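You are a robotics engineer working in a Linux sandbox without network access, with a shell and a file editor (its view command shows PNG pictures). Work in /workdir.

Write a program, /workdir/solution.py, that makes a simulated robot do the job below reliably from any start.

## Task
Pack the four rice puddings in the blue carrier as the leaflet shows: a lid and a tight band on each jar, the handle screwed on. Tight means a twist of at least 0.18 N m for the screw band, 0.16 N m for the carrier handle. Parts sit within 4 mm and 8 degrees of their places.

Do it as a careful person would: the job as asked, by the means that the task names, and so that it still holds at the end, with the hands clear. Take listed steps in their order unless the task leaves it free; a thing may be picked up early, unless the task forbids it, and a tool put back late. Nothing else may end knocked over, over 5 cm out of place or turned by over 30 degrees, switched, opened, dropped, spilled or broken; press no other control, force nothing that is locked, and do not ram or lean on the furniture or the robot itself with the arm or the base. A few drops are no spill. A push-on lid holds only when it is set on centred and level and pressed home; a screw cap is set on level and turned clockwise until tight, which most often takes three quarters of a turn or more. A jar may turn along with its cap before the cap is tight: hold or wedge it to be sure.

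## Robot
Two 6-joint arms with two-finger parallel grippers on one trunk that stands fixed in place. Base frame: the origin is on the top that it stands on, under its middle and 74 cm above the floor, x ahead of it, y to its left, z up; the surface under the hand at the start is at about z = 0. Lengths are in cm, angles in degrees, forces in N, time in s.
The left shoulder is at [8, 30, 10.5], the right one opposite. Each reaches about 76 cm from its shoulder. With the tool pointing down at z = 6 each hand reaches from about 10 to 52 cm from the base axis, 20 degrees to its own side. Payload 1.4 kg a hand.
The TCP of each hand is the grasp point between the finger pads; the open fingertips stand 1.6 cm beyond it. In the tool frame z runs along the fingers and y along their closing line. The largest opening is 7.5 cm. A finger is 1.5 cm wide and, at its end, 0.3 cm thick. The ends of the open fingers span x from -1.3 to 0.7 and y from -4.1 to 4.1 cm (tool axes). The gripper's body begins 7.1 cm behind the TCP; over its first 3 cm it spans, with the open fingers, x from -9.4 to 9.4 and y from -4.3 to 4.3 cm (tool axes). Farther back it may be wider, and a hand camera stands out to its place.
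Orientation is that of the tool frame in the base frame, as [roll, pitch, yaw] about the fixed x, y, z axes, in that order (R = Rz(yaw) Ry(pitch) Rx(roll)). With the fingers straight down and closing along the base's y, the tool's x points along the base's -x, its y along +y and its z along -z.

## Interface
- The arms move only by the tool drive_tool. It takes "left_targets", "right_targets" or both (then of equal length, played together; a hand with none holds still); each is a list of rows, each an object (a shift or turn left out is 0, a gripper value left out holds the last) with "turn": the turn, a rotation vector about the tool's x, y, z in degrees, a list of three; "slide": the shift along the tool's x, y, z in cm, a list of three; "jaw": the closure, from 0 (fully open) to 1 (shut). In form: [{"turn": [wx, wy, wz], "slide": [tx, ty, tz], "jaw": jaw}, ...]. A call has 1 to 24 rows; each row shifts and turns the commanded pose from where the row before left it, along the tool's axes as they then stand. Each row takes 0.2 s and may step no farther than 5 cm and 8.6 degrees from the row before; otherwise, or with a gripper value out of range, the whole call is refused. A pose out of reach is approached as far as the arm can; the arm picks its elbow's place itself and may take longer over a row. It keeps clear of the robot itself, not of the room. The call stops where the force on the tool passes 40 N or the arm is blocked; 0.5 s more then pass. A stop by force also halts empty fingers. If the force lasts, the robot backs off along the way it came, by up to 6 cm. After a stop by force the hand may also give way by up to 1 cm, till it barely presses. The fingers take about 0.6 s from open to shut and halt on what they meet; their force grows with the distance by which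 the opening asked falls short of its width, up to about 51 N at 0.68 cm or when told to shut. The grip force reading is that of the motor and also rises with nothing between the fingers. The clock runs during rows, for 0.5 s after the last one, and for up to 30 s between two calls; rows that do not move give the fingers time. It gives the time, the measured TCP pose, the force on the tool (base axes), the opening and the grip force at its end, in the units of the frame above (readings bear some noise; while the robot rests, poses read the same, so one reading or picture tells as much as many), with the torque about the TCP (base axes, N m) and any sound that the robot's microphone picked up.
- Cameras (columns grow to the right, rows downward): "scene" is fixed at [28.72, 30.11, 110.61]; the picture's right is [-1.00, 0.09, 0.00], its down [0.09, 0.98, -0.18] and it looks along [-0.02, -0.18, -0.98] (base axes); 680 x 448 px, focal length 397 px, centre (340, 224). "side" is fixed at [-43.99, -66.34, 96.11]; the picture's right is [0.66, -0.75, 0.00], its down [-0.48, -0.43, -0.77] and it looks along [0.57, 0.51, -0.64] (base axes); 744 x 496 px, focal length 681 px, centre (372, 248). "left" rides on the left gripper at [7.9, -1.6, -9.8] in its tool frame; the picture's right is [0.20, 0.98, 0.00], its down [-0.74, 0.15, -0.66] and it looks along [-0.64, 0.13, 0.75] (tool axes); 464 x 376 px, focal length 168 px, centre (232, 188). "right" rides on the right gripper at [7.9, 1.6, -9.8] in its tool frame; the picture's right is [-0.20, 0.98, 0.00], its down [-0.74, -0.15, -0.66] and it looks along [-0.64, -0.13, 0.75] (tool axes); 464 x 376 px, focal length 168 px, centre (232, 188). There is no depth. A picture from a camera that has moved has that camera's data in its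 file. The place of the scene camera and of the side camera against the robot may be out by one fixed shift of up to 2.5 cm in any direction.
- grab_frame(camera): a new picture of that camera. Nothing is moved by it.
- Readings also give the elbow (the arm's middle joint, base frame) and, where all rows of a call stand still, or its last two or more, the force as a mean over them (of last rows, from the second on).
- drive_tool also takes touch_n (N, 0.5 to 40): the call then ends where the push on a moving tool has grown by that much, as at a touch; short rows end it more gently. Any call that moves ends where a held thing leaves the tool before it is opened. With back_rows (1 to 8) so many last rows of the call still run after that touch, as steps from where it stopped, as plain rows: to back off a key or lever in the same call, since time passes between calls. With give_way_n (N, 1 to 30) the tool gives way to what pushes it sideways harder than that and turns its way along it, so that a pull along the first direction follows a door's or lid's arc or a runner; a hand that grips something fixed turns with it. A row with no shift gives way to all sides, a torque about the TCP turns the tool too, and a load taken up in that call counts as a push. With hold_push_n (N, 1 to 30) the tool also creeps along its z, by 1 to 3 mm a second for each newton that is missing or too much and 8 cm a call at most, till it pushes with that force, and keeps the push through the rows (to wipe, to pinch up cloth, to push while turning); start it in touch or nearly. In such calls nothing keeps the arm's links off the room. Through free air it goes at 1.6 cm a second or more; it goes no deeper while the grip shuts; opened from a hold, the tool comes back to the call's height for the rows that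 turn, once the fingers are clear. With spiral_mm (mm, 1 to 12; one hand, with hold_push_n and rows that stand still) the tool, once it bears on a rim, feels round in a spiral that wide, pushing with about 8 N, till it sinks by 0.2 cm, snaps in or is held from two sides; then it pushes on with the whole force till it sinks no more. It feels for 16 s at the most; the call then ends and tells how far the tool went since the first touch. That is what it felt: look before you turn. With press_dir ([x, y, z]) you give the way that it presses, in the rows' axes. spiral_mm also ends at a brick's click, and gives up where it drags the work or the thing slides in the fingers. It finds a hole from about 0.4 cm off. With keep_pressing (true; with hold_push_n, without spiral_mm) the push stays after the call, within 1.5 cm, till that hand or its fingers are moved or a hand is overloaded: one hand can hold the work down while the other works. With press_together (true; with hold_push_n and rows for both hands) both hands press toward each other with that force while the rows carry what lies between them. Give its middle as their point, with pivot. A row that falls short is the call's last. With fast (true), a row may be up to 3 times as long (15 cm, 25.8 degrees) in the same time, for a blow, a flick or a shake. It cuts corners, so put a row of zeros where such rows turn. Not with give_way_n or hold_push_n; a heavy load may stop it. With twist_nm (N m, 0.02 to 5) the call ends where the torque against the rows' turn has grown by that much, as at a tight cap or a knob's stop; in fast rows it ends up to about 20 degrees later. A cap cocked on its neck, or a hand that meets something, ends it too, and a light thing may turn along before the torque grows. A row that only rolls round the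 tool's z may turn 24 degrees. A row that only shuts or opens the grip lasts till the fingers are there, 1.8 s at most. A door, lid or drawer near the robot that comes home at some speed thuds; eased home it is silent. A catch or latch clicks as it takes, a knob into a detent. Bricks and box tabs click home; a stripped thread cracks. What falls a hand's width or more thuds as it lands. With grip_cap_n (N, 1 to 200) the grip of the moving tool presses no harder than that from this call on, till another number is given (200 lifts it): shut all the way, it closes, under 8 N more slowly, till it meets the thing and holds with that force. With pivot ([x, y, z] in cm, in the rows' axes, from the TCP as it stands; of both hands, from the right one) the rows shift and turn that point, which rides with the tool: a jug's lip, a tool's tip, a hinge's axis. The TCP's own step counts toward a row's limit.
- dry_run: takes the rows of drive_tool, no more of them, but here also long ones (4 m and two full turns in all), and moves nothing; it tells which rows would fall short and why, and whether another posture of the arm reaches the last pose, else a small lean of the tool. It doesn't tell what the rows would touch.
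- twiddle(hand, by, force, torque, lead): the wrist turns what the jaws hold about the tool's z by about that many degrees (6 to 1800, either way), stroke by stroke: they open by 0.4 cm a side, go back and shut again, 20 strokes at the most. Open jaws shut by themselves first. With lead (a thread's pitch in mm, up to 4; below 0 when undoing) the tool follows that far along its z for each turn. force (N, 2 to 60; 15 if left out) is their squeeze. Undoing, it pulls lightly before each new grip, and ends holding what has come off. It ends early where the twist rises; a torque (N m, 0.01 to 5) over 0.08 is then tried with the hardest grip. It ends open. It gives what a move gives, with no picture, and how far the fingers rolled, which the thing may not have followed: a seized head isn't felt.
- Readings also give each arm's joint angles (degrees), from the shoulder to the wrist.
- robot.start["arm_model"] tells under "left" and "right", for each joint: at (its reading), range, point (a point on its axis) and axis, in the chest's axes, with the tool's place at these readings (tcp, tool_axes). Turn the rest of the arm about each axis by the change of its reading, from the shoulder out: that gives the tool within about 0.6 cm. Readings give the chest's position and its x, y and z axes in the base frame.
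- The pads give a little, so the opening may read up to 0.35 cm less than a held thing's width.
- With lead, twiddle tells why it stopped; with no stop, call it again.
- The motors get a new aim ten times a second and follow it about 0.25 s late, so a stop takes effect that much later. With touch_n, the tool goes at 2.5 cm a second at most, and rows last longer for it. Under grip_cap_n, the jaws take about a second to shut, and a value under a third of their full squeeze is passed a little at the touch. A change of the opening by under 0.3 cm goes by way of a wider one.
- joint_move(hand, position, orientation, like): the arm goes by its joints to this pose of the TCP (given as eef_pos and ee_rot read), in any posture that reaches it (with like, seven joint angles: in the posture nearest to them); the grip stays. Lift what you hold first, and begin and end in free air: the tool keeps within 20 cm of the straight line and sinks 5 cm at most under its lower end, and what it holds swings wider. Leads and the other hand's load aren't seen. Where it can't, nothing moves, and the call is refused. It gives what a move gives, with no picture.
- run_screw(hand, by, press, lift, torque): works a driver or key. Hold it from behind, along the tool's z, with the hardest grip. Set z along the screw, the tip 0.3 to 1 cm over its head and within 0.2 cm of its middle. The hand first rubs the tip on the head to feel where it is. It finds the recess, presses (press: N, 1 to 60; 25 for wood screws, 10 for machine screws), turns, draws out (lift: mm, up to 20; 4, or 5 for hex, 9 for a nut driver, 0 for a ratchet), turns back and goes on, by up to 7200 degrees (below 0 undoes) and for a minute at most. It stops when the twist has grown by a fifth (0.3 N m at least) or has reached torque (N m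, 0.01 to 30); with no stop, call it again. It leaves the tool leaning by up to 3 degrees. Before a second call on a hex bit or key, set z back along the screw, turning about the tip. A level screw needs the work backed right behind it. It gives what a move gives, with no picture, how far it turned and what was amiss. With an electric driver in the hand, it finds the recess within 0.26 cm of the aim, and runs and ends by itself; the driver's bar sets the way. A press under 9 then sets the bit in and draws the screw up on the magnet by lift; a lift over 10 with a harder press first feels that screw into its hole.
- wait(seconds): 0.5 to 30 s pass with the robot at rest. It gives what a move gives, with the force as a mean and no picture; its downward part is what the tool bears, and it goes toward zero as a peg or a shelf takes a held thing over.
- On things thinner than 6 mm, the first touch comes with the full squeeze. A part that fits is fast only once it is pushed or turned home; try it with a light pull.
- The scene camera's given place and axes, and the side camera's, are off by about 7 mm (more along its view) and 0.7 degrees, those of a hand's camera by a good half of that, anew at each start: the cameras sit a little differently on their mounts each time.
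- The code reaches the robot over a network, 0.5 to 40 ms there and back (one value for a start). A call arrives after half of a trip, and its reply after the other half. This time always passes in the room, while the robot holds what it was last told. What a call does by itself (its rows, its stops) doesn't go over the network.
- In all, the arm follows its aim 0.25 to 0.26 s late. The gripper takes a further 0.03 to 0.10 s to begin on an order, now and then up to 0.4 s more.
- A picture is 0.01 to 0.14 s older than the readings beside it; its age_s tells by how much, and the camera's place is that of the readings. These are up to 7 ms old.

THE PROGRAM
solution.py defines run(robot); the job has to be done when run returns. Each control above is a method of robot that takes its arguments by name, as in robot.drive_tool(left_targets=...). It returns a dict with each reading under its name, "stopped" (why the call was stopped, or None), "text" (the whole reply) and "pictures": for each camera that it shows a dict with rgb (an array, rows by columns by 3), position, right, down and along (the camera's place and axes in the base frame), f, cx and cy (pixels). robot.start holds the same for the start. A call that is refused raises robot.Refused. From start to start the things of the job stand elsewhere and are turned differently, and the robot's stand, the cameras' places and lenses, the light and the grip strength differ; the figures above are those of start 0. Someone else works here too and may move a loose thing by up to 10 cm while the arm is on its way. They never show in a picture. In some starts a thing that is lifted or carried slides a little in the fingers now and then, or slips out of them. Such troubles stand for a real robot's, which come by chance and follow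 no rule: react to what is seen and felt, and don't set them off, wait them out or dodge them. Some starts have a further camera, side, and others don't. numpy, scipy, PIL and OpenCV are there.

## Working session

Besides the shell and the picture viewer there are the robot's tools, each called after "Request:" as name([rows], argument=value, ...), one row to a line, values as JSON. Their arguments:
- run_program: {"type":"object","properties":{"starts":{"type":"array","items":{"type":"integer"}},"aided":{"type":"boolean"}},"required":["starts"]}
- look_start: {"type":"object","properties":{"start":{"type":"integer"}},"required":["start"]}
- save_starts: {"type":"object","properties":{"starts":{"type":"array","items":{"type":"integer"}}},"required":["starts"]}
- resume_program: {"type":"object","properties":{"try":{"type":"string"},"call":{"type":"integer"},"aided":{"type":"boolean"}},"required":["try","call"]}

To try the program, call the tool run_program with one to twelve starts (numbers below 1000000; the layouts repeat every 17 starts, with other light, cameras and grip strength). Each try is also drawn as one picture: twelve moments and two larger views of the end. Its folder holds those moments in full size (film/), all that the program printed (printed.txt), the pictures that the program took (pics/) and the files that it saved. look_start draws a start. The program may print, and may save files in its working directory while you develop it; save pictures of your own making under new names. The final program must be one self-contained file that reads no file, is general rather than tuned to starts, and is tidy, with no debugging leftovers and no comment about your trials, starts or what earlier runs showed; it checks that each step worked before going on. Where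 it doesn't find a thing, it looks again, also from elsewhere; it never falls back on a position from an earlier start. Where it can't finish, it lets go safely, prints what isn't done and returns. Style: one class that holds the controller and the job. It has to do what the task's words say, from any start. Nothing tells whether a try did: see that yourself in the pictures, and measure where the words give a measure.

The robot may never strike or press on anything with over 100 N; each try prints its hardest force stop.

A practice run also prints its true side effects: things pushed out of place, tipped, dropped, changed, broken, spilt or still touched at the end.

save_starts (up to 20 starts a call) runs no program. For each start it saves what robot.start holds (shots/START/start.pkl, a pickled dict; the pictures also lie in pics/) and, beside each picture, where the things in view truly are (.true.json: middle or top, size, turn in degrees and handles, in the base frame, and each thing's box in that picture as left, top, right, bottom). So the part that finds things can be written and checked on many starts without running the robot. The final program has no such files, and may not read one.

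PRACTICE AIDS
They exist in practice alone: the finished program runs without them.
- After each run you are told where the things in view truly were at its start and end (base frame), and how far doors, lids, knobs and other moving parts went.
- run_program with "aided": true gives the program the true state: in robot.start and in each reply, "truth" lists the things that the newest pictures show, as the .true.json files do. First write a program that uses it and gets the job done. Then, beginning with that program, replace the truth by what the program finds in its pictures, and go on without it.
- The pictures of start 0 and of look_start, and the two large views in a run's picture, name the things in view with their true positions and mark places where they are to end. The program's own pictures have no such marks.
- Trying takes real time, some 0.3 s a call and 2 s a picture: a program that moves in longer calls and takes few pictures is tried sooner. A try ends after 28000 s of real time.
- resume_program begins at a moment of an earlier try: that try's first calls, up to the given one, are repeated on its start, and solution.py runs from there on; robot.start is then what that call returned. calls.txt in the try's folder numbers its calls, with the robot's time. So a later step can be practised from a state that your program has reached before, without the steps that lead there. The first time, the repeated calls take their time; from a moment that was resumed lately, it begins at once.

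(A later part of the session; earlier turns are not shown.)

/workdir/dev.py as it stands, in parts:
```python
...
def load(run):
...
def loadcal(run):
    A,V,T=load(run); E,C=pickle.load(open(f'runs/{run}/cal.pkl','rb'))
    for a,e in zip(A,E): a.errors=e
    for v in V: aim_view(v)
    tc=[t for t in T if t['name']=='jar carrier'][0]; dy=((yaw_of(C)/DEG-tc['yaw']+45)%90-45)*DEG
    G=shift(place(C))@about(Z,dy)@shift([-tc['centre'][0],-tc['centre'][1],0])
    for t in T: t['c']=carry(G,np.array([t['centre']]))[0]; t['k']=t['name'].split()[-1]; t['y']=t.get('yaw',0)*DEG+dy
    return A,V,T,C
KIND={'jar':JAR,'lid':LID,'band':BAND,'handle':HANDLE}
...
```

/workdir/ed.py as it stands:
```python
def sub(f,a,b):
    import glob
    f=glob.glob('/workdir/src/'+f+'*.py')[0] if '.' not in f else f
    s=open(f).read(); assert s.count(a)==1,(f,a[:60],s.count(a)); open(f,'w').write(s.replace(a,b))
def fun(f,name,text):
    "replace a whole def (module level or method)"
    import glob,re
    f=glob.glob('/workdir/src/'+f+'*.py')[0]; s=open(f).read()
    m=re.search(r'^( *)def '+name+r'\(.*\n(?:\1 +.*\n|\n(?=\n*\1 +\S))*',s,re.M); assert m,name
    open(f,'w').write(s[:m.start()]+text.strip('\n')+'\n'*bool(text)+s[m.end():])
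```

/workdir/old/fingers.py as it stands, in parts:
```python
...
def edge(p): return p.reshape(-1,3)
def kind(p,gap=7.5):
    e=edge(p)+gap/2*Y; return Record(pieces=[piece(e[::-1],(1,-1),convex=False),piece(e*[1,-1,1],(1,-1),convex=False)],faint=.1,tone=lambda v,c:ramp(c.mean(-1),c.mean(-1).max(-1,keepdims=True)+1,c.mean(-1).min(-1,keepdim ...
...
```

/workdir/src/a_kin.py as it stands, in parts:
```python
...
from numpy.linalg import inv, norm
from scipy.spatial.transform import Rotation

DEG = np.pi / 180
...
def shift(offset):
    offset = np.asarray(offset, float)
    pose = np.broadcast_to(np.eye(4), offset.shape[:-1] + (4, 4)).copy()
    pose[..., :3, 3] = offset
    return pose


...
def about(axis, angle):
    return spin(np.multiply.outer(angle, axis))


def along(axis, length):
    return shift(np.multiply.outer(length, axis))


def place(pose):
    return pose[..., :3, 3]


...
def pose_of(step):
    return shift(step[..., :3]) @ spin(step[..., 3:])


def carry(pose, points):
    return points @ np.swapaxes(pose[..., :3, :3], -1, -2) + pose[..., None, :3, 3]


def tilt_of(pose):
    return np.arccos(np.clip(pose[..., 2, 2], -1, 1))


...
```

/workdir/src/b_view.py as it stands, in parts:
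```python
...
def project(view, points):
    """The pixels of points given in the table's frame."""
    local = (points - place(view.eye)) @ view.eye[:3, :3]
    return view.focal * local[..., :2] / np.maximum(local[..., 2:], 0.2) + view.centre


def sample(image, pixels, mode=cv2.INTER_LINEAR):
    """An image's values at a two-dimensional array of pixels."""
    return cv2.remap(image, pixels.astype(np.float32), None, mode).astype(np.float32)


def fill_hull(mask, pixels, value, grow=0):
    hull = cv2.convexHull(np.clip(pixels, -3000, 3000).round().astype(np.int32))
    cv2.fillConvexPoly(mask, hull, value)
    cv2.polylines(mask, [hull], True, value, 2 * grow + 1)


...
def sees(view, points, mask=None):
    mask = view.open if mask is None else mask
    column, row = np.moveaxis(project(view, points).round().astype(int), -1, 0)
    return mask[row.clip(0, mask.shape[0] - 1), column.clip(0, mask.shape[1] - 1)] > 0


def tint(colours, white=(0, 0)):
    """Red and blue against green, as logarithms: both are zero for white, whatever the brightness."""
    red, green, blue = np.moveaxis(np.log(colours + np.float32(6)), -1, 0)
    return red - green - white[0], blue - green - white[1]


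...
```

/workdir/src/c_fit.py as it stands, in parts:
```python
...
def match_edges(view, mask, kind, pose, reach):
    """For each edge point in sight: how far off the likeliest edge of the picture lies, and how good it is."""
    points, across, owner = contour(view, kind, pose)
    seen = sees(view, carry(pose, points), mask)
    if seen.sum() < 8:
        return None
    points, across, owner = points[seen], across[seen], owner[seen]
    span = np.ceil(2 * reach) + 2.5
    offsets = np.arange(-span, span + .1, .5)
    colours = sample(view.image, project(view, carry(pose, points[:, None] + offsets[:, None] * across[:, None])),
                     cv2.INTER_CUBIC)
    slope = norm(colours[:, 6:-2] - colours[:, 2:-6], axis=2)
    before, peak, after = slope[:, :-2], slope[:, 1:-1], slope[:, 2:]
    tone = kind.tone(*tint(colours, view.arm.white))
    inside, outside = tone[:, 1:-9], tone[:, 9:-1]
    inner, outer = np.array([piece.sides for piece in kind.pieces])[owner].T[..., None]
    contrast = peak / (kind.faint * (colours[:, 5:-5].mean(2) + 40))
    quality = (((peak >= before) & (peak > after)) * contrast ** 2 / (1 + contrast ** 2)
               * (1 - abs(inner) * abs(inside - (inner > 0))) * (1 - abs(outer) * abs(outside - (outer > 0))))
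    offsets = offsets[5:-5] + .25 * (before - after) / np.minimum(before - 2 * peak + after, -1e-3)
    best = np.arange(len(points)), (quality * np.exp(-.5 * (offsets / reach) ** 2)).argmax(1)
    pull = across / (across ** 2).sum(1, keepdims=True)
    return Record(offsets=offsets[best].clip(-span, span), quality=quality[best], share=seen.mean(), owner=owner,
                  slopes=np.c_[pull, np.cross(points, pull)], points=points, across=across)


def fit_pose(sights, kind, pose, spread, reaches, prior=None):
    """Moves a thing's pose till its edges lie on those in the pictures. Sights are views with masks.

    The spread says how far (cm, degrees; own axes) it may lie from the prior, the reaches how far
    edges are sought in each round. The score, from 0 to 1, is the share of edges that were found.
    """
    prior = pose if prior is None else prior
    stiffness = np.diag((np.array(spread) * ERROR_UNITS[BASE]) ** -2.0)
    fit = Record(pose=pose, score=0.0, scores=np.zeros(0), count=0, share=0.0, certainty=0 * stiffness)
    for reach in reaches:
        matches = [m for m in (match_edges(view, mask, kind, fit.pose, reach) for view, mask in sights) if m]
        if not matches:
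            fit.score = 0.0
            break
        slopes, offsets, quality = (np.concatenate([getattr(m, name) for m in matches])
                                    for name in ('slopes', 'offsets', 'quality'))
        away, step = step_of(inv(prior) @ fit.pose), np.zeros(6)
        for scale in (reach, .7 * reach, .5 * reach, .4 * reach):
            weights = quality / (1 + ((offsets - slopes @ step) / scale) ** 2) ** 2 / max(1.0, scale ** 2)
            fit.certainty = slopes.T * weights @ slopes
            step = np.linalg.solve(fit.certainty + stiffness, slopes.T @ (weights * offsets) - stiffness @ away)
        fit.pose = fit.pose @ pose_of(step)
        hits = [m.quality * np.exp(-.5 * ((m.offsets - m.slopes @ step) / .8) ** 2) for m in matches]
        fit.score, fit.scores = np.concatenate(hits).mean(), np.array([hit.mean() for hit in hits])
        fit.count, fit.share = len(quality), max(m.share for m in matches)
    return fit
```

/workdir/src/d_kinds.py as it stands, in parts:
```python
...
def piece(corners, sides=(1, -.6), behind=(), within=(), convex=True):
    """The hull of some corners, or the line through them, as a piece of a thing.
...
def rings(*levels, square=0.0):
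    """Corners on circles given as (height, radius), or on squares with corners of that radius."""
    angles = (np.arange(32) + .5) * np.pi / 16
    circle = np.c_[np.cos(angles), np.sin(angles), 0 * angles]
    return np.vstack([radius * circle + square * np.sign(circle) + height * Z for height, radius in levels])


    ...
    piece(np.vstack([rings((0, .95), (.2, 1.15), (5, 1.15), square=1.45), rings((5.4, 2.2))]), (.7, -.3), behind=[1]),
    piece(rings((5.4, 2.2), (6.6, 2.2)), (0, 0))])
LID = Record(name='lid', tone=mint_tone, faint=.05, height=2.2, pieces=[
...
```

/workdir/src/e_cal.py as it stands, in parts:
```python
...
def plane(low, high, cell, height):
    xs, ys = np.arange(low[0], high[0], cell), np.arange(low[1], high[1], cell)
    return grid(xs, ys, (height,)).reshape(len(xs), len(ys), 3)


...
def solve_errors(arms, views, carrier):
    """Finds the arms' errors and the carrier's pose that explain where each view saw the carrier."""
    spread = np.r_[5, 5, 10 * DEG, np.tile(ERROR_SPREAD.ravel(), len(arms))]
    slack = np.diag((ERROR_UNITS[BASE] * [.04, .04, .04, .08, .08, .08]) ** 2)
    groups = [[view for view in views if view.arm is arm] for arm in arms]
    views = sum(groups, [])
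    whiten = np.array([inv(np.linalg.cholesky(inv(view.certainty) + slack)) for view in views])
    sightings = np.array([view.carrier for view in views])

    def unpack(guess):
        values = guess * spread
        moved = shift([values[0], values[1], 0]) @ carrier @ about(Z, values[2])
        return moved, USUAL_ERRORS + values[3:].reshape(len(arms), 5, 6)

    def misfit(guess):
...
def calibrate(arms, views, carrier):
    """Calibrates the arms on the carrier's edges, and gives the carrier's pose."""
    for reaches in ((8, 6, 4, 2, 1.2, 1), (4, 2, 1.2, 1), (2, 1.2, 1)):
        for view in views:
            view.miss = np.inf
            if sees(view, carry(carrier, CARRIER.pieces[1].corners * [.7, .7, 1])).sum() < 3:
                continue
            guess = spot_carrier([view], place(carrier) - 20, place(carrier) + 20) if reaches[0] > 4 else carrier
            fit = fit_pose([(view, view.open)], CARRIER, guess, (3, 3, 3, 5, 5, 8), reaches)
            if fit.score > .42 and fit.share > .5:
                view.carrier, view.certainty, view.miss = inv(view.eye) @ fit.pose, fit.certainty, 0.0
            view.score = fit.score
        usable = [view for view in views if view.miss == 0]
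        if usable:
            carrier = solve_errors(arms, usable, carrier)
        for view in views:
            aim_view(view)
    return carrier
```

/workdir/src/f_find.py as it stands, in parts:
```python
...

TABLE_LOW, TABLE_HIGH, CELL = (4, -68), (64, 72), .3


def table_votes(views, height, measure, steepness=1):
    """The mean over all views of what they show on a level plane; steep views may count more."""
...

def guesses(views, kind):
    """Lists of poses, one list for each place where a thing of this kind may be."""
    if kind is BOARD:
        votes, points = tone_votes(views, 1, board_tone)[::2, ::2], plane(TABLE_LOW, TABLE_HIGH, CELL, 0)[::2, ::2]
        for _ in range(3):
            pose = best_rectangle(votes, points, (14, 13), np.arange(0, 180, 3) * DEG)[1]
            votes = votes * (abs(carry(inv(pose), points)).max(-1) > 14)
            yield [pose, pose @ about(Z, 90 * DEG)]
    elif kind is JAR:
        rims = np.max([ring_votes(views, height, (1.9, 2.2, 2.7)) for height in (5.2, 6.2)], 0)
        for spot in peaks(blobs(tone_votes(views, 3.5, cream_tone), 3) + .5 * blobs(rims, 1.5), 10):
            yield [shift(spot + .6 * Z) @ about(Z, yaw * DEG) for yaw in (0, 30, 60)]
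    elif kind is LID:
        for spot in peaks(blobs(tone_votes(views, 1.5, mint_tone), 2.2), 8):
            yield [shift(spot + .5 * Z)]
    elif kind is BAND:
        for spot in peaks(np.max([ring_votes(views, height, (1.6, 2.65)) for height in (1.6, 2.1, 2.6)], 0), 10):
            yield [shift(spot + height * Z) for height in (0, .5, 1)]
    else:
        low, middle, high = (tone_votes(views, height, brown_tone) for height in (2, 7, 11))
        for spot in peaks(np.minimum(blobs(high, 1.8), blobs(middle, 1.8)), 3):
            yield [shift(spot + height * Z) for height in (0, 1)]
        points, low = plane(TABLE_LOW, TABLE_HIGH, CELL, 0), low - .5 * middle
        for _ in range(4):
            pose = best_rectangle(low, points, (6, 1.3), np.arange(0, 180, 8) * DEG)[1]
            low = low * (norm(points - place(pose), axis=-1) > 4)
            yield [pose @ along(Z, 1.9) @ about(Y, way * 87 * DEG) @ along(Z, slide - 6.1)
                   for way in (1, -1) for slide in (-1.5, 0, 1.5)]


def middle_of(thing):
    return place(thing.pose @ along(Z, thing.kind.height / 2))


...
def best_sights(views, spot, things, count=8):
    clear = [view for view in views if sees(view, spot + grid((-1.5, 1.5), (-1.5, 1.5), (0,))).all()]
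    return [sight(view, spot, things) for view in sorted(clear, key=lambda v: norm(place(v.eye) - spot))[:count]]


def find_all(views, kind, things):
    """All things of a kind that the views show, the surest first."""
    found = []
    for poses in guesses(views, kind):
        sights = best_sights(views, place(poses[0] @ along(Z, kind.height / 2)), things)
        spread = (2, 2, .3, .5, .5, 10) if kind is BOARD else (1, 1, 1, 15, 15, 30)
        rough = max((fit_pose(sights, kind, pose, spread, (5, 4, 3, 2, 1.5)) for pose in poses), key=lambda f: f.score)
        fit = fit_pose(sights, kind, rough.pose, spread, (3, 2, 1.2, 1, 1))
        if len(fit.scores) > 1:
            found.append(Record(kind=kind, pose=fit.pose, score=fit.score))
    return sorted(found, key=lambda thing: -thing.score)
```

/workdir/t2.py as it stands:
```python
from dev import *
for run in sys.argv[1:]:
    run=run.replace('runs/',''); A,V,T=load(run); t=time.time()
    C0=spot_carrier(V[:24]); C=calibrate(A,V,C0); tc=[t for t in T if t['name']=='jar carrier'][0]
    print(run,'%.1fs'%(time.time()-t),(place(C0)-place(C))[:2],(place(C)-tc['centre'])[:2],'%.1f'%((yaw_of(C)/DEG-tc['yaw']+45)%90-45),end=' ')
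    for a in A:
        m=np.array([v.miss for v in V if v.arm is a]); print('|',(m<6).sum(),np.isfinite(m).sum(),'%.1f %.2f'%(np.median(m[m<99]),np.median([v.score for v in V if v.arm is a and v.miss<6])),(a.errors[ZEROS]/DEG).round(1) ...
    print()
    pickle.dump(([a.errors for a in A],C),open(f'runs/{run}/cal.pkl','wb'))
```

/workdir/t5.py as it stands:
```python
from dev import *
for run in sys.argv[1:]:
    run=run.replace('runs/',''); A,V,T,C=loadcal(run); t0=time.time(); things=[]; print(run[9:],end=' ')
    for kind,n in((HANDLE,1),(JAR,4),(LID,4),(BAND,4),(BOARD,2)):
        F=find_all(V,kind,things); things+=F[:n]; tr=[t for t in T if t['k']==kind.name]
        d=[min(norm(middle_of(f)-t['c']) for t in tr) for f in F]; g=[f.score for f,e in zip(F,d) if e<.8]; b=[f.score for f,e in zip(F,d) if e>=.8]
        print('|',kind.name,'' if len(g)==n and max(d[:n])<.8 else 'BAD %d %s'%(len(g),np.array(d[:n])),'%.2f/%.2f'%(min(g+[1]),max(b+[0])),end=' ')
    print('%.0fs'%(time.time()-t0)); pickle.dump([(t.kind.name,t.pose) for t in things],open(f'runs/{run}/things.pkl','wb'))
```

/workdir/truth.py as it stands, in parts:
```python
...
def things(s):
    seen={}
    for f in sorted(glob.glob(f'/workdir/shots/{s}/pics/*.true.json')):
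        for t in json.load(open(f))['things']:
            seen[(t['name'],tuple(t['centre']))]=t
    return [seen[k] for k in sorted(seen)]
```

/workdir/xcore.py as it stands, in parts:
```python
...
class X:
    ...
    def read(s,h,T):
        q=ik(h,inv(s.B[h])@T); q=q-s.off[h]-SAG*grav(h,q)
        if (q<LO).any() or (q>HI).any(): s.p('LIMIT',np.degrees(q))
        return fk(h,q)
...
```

View /workdir/v/a.png

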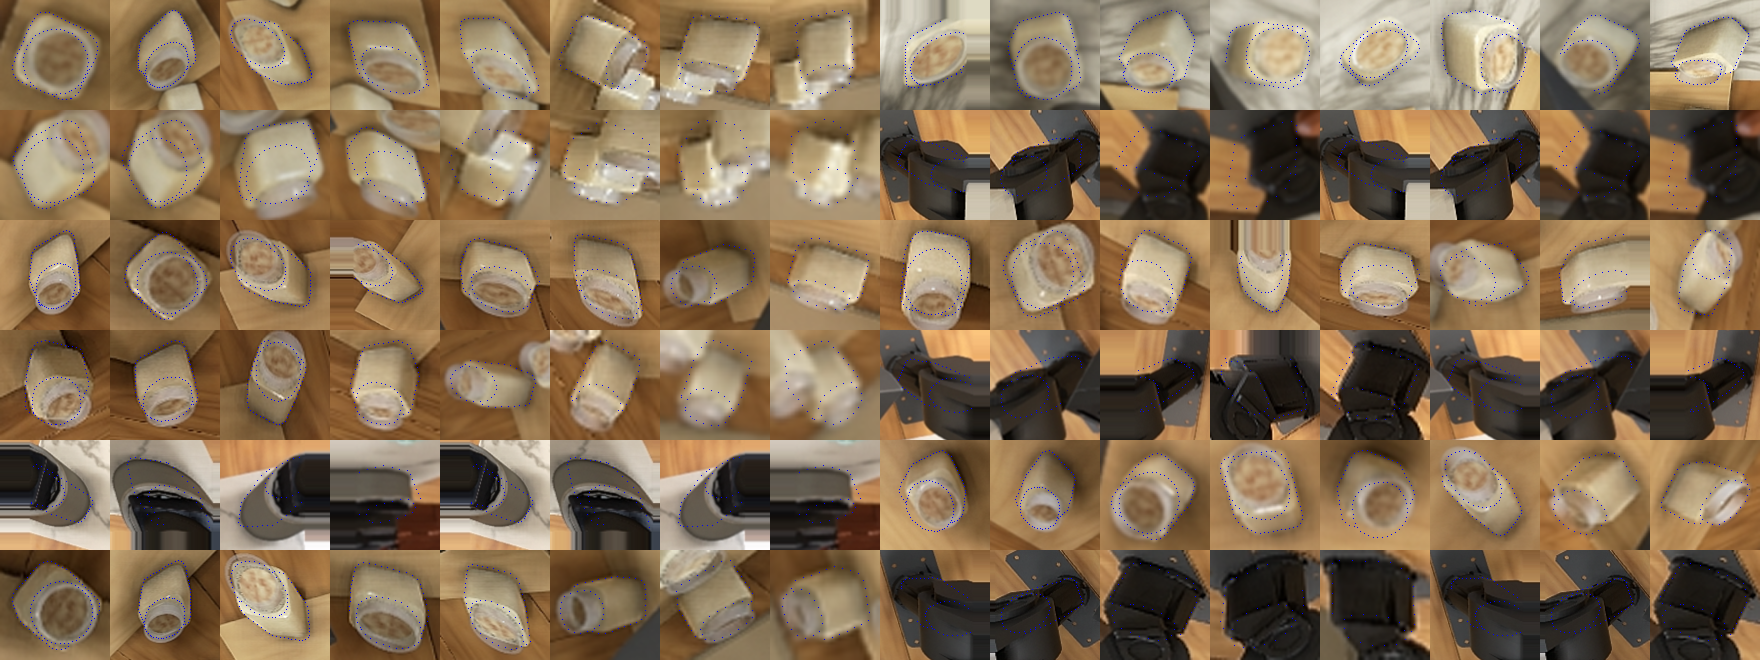

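```bash
cd /workdir && python - <<'EOF'
from ed import *
sub('c_','/ max(1.0, scale ** 2)','/ (4 * max(1.0, scale ** 2))')
sub('e_','inv(view.certainty) + slack','inv(view.certainty) / 4 + slack')
sub('d_','piece(rings((5.4, 2.2), (6.6, 2.2)), (0, 0))])','piece(rings((5.4, 2.2), (6.6, 2.2)), (0, 0)),\n    piece(rings((5.4, 1.9)), (0, 0), within=[1])])')
sub('f_','def guesses(views, kind):','''def board_edge(spot, things):
    """How far a spot lies outside the nearest board, and the way that leads off that board."""
    edges = [(np.inf, X)]
    for board in (thing for thing in things if thing.kind is BOARD):
        local = place(inv(board.pose) @ shift(spot))[:2]
        side = (abs(local) - (14, 13)).argmax()
        edges.append(((abs(local) - (14, 13)).max(), np.sign(local[side]) * board.pose[:3, side]))
    return min(edges, key=lambda edge: edge[0])


def rests(kind, spot, things):
    """The ways in which a thing may stand with its middle over a spot: on the table, a board or its edge."""
    outside, way = board_edge(spot, things)
    poses = [shift(spot)] * int(outside > .5) + [shift(spot + Z)] * int(outside < 2)
    for tilt in np.array([13, 21]) * DEG if -1 < outside < 5 else ():
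        poses.append(shift(spot + np.sin(tilt) * (2.4 * Z - kind.height / 2 * way)) @ about(np.cross(Z, way), tilt))
    return [pose @ about(Z, yaw * DEG) for pose in poses for yaw in ((0, 30, 60) if kind is JAR else (0,))]


def guesses(views, kind, things):''')
sub('f_','yield [shift(spot + .6 * Z) @ about(Z, yaw * DEG) for yaw in (0, 30, 60)]','yield rests(kind, spot, things)')
sub('f_','yield [shift(spot + .5 * Z)]','yield rests(kind, spot, things) + [shift(spot + Z) @ about(X, 3 * DEG)]')
sub('f_','yield [shift(spot + height * Z) for height in (0, .5, 1)]','yield rests(kind, spot, things) + [shift(spot + Z) @ about(X, 3 * DEG)]')
sub('f_','yield [shift(spot + height * Z) for height in (0, 1)]','yield rests(kind, spot, things)')
fun('f_','find_all','''
def leeway(kind, pose):
    """How far a fit may take a thing from a guess: what stands level stays so."""
    return (2, 2, .08, .3, .3, 30) if tilt_of(pose) < 2 * DEG else (2, 2, .4, 6, 6, 30)


def find_all(views, kind, things):
    """All things of a kind that the views show, the surest first."""
    found = []
    for poses in guesses(views, kind, things):
        sights = best_sights(views, place(poses[0] @ along(Z, kind.height / 2)), things)
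        fits = []
        for pose in poses:
            rough = fit_pose(sights[:5], kind, pose, leeway(kind, pose), (5, 4, 3, 2))
            fits.append((rough.score, rough.pose, pose))
        fits = [fit_pose(sights, kind, rough, leeway(kind, pose), (3, 2, 1.2, 1, 1), prior=pose)
                for _, rough, pose in sorted(fits, key=lambda fit: -fit[0])[:3]]
        fit = max(fits, key=lambda f: f.score + .02 * (tilt_of(f.pose) < 2 * DEG))
        if len(fit.scores) > 1 and norm(ROBOT_FEET - place(fit.pose)[:2], axis=1).min() > 7:
            found.append(Record(kind=kind, pose=fit.pose, score=fit.score))
    return sorted(found, key=lambda thing: -thing.score)


def clutter_distances(views, things):
    """A grid of distances to whatever else stands around the work: all that is never seen as wood or wall."""
    shape = np.ceil(np.r_[np.subtract(TABLE_HIGH, TABLE_LOW), 30] / CLUTTER_CELL).astype(int)
    points = CLUTTER_CELL * (np.moveaxis(np.indices(shape), 0, -1) + .5) + np.r_[TABLE_LOW, 0]
    seen = empty = 0
    for view in views:
        red, blue = tint(cv2.blur(view.image, (3, 3)), view.arm.white)
        seen, empty = seen + sees(view, points), empty + sees(view, points, view.open * (blue < -.15) * (red < -.85 * blue))
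    known = [carry(thing.pose, 1.4 * thing.kind.pieces[0].corners if thing.kind is not BOARD
                   else thing.kind.pieces[0].corners)[:, :2] for thing in things]
    work = np.zeros(shape[:2], np.uint8)
    fill_hull(work, ((np.vstack(known + [ROBOT_FEET * [1, 1.3]]) - TABLE_LOW) / CLUTTER_CELL - .5)[:, ::-1], 1, grow=1)
    solid = binary_opening((seen >= 3) & (empty < .08 * seen) & (work == 0)[..., None], np.ones((2, 2, 1)))
    solid[0, 0, 0] = True
    return CLUTTER_CELL * (distance_transform_edt(~solid) - .5)
''')
sub('f_','def leeway(kind, pose)','def leeway(pose)')
s=open('src/f_find.py').read().replace('leeway(kind, pose)','leeway(pose)'); open('src/f_find.py','w').write(s)
sub('f_','(64, 72), .3\n','(64, 72), .3\nCLUTTER_CELL = 1.5\nROBOT_FEET = np.array([(6, 30), (6, -30), (0, 0)])\n')
sub('a_','from scipy.spatial','from scipy.ndimage import binary_opening, distance_transform_edt, map_coordinates\nfrom scipy.spatial')
sub('t5.py',"'%.2f/%.2f'%(min(g+[1]),max(b+[0]))","'%.2f/%.2f e%.1f t%.0f'%(min(g+[1]),max(b+[0]),max(d[:n]),max(abs(tilt_of(f.pose)/DEG-min(tr,key=lambda t:norm(middle_of(f)-t['c']))['tilt']) for f in F[:n]))")
EOF
cat >> dev.py <<'EOF'
KIND['board']=BOARD
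def loadthings(run,C): return [Record(kind=KIND[k],pose=p) for k,p in pickle.load(open(f'runs/{run}/things.pkl','rb'))]+[Record(kind=CARRIER,pose=C)]
EOF
(python t5.py runs/009_start{0,1,2,3,4,5} > /tmp/o1 & python t5.py runs/009_start{6,7,8,9,10,11} >/tmp/o2; wait; cat /tmp/o1 /tmp/o2)
cat > t4.py <<'EOF'
from dev import *
I=[];J=[]
for k in (0,4,6,7,8,11):
    A,V,T,C=loadcal(f'009_start{k}'); th=loadthings(f'009_start{k}',C); D=clutter_distances(V,th); H=((D<0)*np.arange(1,21)).max(2)
    m=np.dstack([table_votes(V[:24],1,lambda v,c:c[...,i],3) for i in range(3)]); H=cv2.resize(H.astype(np.float32),None,fx=5,fy=5,interpolation=0)[:m.shape[0],:m.shape[1]]
    m[...,1]=np.where(H>0,60+H*10,m[...,1]); m[...,2]=np.where(H>0,255,m[...,2]); I.append(m.clip(0,255).astype(np.uint8)[::-1,::-1])
    b=min([t for t in th if t.kind is BOARD],key=lambda t:t.pose[1,3]); P=plane(b.pose[:2,3]-14,b.pose[:2,3]+14.2,.12,1.5)[:233,:233]; S=best_sights(V,place(b.pose),[],6)
    J.append((sum(sample(v.image,project(v,P))*sees(v,P)[...,None] for v,_ in S)/(sum(sees(v,P) for v,_ in S)[...,None]+.01)).astype(np.uint8)[::-1,::-1])
a=np.vstack([np.hstack(I[:3]),np.hstack(I[3:])]); cv2.imwrite('v/a.png',np.vstack([a[:,:1398],np.hstack(J)])[...,::-1])
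EOF
python t4.py
```

```text
0 | handle  0.66/0.32 e0.5 t1 | jar BAD 0 [1.01 1.04 1.23 1.53] 1.00/0.69 e1.5 t0 | lid  0.51/0.24 e0.7 t28 | band  0.76/0.32 e0.3 t1 | board  0.74/0.19 e0.5 t0 9s
1 | handle  0.83/0.32 e0.1 t0 | jar BAD 2 [0.99 0.52 1.07 0.77] 0.51/0.58 e1.1 t18 | lid  0.81/0.25 e0.3 t0 | band  0.70/0.35 e0.2 t8 | board  0.81/0.14 e0.5 t0 10s
2 | handle  0.79/0.32 e0.4 t0 | jar BAD 1 [ 0.18  1.08  1.01 51.31] 0.55/0.55 e51.3 t0 | lid  0.81/0.26 e0.5 t3 | band  0.74/0.33 e0.5 t1 | board  0.86/0.23 e0.6 t0 8s
3 | handle BAD 2 [0.16] 0.70/0.48 e0.2 t0 | jar BAD 0 [1.1  1.16 1.26 2.23] 1.00/0.60 e2.2 t19 | lid  0.76/0.29 e0.3 t2 | band  0.75/0.33 e0.3 t1 | board  0.74/0.28 e0.6 t0 9s
4 | handle  0.78/0.28 e0.0 t0 | jar BAD 2 [0.09 0.12 1.02 1.04] 0.67/0.60 e1.0 t0 | lid  0.82/0.23 e0.4 t2 | band  0.68/0.31 e0.2 t5 | board  0.80/0.16 e0.6 t0 8s
5 | handle BAD 0 [1.] 1.00/0.57 e1.0 t0 | jar BAD 1 [ 0.77  1.09  1.02 97.9 ] 0.56/0.53 e97.9 t14 | lid  0.76/0.27 e0.4 t1 | band  0.73/0.37 e0.3 t2 | board  0.81/0.24 e0.6 t0 9s
6 | handle BAD 0 [1.] 1.00/0.55 e1.0 t0 | jar BAD 1 [0.52 1.06 1.12 1.36] 0.67/0.60 e1.4 t12 | lid  0.79/0.28 e0.2 t2 | band  0.76/0.43 e0.2 t2 | board  0.82/0.16 e0.5 t0 10s
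7 | handle BAD 0 [1.] 1.00/0.53 e1.0 t0 | jar BAD 1 [1.16 1.01 1.   0.62] 0.62/0.69 e1.2 t12 | lid  0.68/0.26 e0.3 t23 | band  0.72/0.32 e0.1 t5 | board  0.78/0.20 e0.6 t0 9s
8 | handle  0.72/0.38 e0.3 t0 | jar BAD 2 [0.1  1.03 1.   0.6 ] 0.56/0.64 e1.0 t14 | lid  0.52/0.25 e0.7 t28 | band  0.74/0.29 e0.2 t2 | board  0.79/0.16 e0.6 t0 9s
9 | handle  0.80/0.39 e0.1 t0 | jar BAD 0 [1.03 1.   1.05 1.  ] 1.00/0.67 e1.1 t0 | lid  0.77/0.26 e0.2 t2 | band  0.77/0.36 e0.2 t2 | board  0.75/0.27 e0.6 t0 8s
10 | handle  0.79/0.44 e0.2 t0 | jar BAD 1 [0.21 1.04 1.   1.06] 0.67/0.65 e1.1 t0 | lid  0.76/0.32 e0.2 t2 | band  0.77/0.34 e0.2 t2 | board  0.75/0.19 e0.6 t0 8s
11 | handle  0.71/0.44 e0.4 t1 | jar BAD 2 [1.07 0.11 0.99 0.64] 0.57/0.64 e1.1 t17 | lid  0.74/0.23 e0.3 t1 | band  0.75/0.34 e0.1 t3 | board  0.73/0.15 e0.5 t0 9s
```

View /workdir/v/a.png

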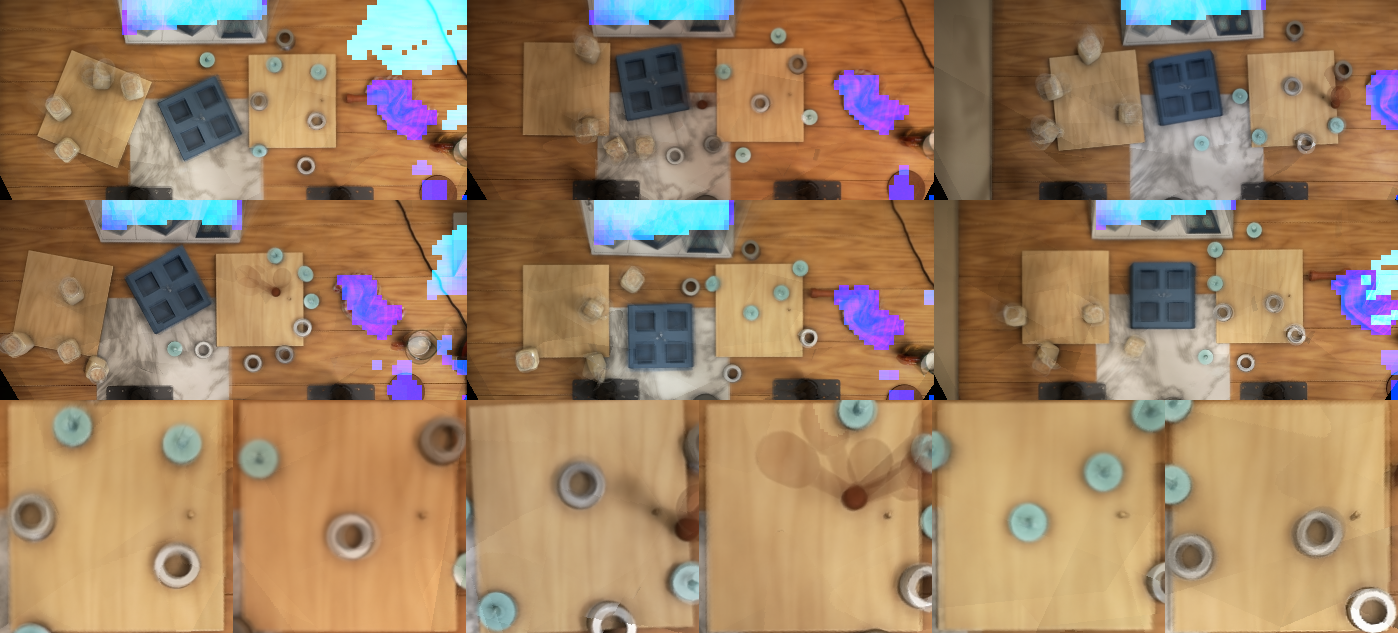

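```bash
cd /workdir && python - <<'EOF'
from ed import *
sub('t5.py','((HANDLE,1),(JAR,4),(LID,4),(BAND,4),(BOARD,2))','((BOARD,2),(HANDLE,1),(JAR,4),(LID,4),(BAND,4))')
sub('f_','(blue < -.15)','(blue < -.11)')
sub('f_','(2, 2, .4, 6, 6, 30)','(2, 2, .5, 12, 12, 30)')
sub('f_','np.array([13, 21])','np.array([13, 23])')
EOF
(python t5.py runs/009_start{0,1,2,3,4,5} > /tmp/o1 & python t5.py runs/009_start{6,7,8,9,10,11} >/tmp/o2; wait; cat /tmp/o1 /tmp/o2 | sed 's/| board[^|]*//')
```

```text
0 | handle  0.65/0.32 e0.5 t1 | jar  0.58/0.47 e0.7 t0 | lid  0.78/0.27 e0.5 t1 | band  0.76/0.31 e0.3 t2 9s
1 | handle  0.83/0.32 e0.1 t0 | jar  0.67/0.41 e0.1 t1 | lid  0.82/0.28 e0.3 t4 | band  0.76/0.35 e0.2 t3 10s
2 | handle  0.79/0.32 e0.4 t0 | jar BAD 3 [0.25 0.18 0.52 1.5 ] 0.50/0.45 e1.5 t10 | lid  0.82/0.29 e0.5 t4 | band  0.74/0.32 e0.5 t2 9s
3 | handle BAD 2 [0.15] 0.71/0.47 e0.2 t0 | jar BAD 3 [0.23 0.37 0.32 1.65] 0.67/0.50 e1.7 t2 | lid  0.76/0.30 e0.3 t2 | band  0.75/0.33 e0.3 t1 9s
4 | handle  0.79/0.33 e0.1 t0 | jar  0.67/0.38 e0.1 t0 | lid  0.84/0.22 e0.3 t3 | band  0.72/0.31 e0.2 t2 9s
5 | handle  0.85/0.34 e0.1 t0 | jar  0.50/0.45 e0.5 t1 | lid  0.76/0.30 e0.4 t1 | band  0.74/0.37 e0.3 t2 9s
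6 | handle  0.79/0.31 e0.0 t0 | jar  0.55/0.41 e0.5 t3 | lid  0.79/0.31 e0.2 t2 | band  0.77/0.43 e0.2 t2 11s
7 | handle  0.83/0.40 e0.1 t0 | jar  0.73/0.46 e0.2 t1 | lid  0.78/0.27 e0.2 t1 | band  0.72/0.31 e0.2 t1 9s
8 | handle  0.72/0.38 e0.2 t0 | jar  0.65/0.39 e0.2 t2 | lid  0.85/0.25 e0.2 t1 | band  0.77/0.29 e0.2 t2 10s
9 | handle  0.81/0.41 e0.1 t0 | jar  0.71/0.44 e0.1 t1 | lid  0.77/0.26 e0.1 t2 | band  0.77/0.36 e0.2 t2 9s
10 | handle  0.79/0.44 e0.2 t0 | jar  0.66/0.46 e0.3 t0 | lid  0.76/0.32 e0.2 t2 | band  0.77/0.35 e0.2 t2 9s
11 | handle  0.71/0.45 e0.4 t1 | jar  0.63/0.45 e0.2 t3 | lid  0.75/0.27 e0.3 t3 | band  0.77/0.34 e0.1 t2 10s
```

```bash
cd /workdir && python - <<'EOF'
from ed import *
sub('c_','''share=seen.mean(), owner=owner,
                  slopes=np.c_[pull, np.cross(points, pull)], points=points, across=across)''','''profile=quality, share=seen.mean(),
                  slopes=np.c_[pull, np.cross(points, pull)])


DICE = np.random.default_rng(0).normal(size=(1500, 6)) * np.linspace(0, 1, 1500)[:, None] ** .25


def likeliest_step(slopes, profile, stiffness, reach):
    """Tries many steps of a pose at once, and gives the one that puts most of its points on edges."""
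    profile = cv2.blur(cv2.dilate(profile.astype(np.float32), np.ones((1, 4))), (4, 1), anchor=(1, 0))
    profile[:, [0, -1]] = profile.mean()
    steps = DICE @ np.linalg.cholesky(inv(slopes.T @ slopes / len(slopes) / (.7 * reach) ** 2 + stiffness)).T
    rows = np.arange(0, len(slopes), 1 + len(slopes) // 300)
    columns = (2 * steps @ slopes[rows].T + profile.shape[1] / 2).clip(0, profile.shape[1] - 1).astype(int)
    return steps[np.argsort(profile[rows, columns].sum(1))[-1]]''')
sub('c_','''        slopes, offsets, quality = (np.concatenate([getattr(m, name) for m in matches])
                                    for name in ('slopes', 'offsets', 'quality'))
''','''        slopes, offsets, quality, profile = (np.concatenate([getattr(m, name) for m in matches])
                                             for name in ('slopes', 'offsets', 'quality', 'profile'))
        if reach > 3:
            fit.pose = fit.pose @ pose_of(likeliest_step(slopes, profile, stiffness, reach))
            continue
''')
sub('f_','(5, 4, 3, 2))','(7, 4, 2, 1.5))')
sub('f_','(3, 2, 1.2, 1, 1), prior','(3.5, 2, 1.2, 1, 1), prior')
sub('e_','((8, 6, 4, 2, 1.2, 1), (4, 2, 1.2, 1)','((8, 6, 5, 4, 3, 3, 2, 1.2, 1), (4, 3, 2, 1.2, 1)')
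EOF
python t2.py runs/009_start* | sed 's/\[[^]]*\]//g' | tr -s ' ' | cut -c10- | tr '\n' ';'
(python t5.py runs/009_start{0,1,2,3,4,5} > /tmp/o1 & python t5.py runs/009_start{6,7,8,9,10,11} >/tmp/o2; wait; cat /tmp/o1 /tmp/o2 | sed 's/| board[^|]*//')
```

```text
0 2.8s -0.2 | 15 15 1.7 0.89 | 13 14 1.7 0.83 ;1 2.7s 0.2 | 16 16 1.6 0.84 | 15 15 1.7 0.88 ;10 2.7s 0.0 | 15 15 1.9 0.87 | 14 14 2.0 0.91 ;11 2.8s 0.2 | 15 15 1.3 0.90 | 15 15 1.6 0.92 ;2 2.7s -0.5 | 16 16 1.3 0.87 | 15 15 1.4 0.91 ;3 2.7s -0.5 | 17 17 1.3 0.92 | 14 14 1.6 0.93 ;4 2.6s 0.2 | 14 14 1.5 0.93 | 13 14 1.5 0.79 ;5 2.7s -0.0 | 16 16 1.7 0.89 | 14 14 1.9 0.85 ;6 2.9s 0.3 | 14 14 1.3 0.85 | 16 16 1.5 0.92 ;7 2.6s 0.6 | 14 14 1.1 0.92 | 12 12 1.4 0.90 ;8 2.4s 0.2 | 13 13 1.3 0.93 | 13 13 1.2 0.92 ;9 2.7s -0.0 | 15 16 1.5 0.93 | 14 14 1.6 0.92 ;0 | handle  0.66/0.31 e0.5 t1 | jar  0.66/0.47 e0.3 t0 | lid  0.78/0.34 e0.5 t1 | band  0.76/0.34 e0.3 t1 9s
1 | handle  0.84/0.34 e0.1 t0 | jar  0.67/0.42 e0.1 t1 | lid  0.83/0.29 e0.3 t4 | band  0.77/0.44 e0.2 t3 10s
2 | handle  0.80/0.33 e0.4 t0 | jar  0.59/0.48 e0.3 t3 | lid  0.80/0.32 e0.5 t3 | band  0.74/0.37 e0.5 t2 9s
3 | handle BAD 2 [0.15] 0.71/0.48 e0.2 t0 | jar  0.72/0.42 e0.1 t1 | lid  0.76/0.32 e0.3 t2 | band  0.74/0.32 e0.3 t2 12s
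4 | handle  0.78/0.29 e0.1 t0 | jar  0.67/0.40 e0.1 t0 | lid  0.85/0.26 e0.3 t3 | band  0.73/0.32 e0.2 t1 10s
5 | handle  0.85/0.36 e0.1 t0 | jar  0.60/0.45 e0.1 t1 | lid  0.75/0.31 e0.4 t1 | band  0.75/0.41 e0.3 t2 10s
6 | handle  0.79/0.29 e0.0 t0 | jar  0.64/0.43 e0.3 t3 | lid  0.79/0.33 e0.2 t2 | band  0.77/0.41 e0.1 t1 10s
7 | handle  0.83/0.39 e0.1 t0 | jar  0.73/0.52 e0.2 t1 | lid  0.79/0.32 e0.2 t1 | band  0.72/0.33 e0.2 t2 9s
8 | handle  0.72/0.39 e0.3 t0 | jar  0.64/0.47 e0.2 t2 | lid  0.86/0.28 e0.3 t1 | band  0.77/0.30 e0.2 t2 10s
9 | handle  0.82/0.37 e0.1 t0 | jar  0.73/0.46 e0.1 t3 | lid  0.76/0.28 e0.1 t1 | band  0.77/0.37 e0.2 t2 11s
10 | handle  0.79/0.53 e0.2 t0 | jar  0.66/0.46 e0.4 t0 | lid  0.75/0.34 e0.2 t2 | band  0.78/0.37 e0.2 t2 10s
11 | handle  0.71/0.41 e0.4 t1 | jar  0.64/0.41 e0.2 t2 | lid  0.74/0.29 e0.2 t1 | band  0.77/0.43 e0.1 t2 10s
```

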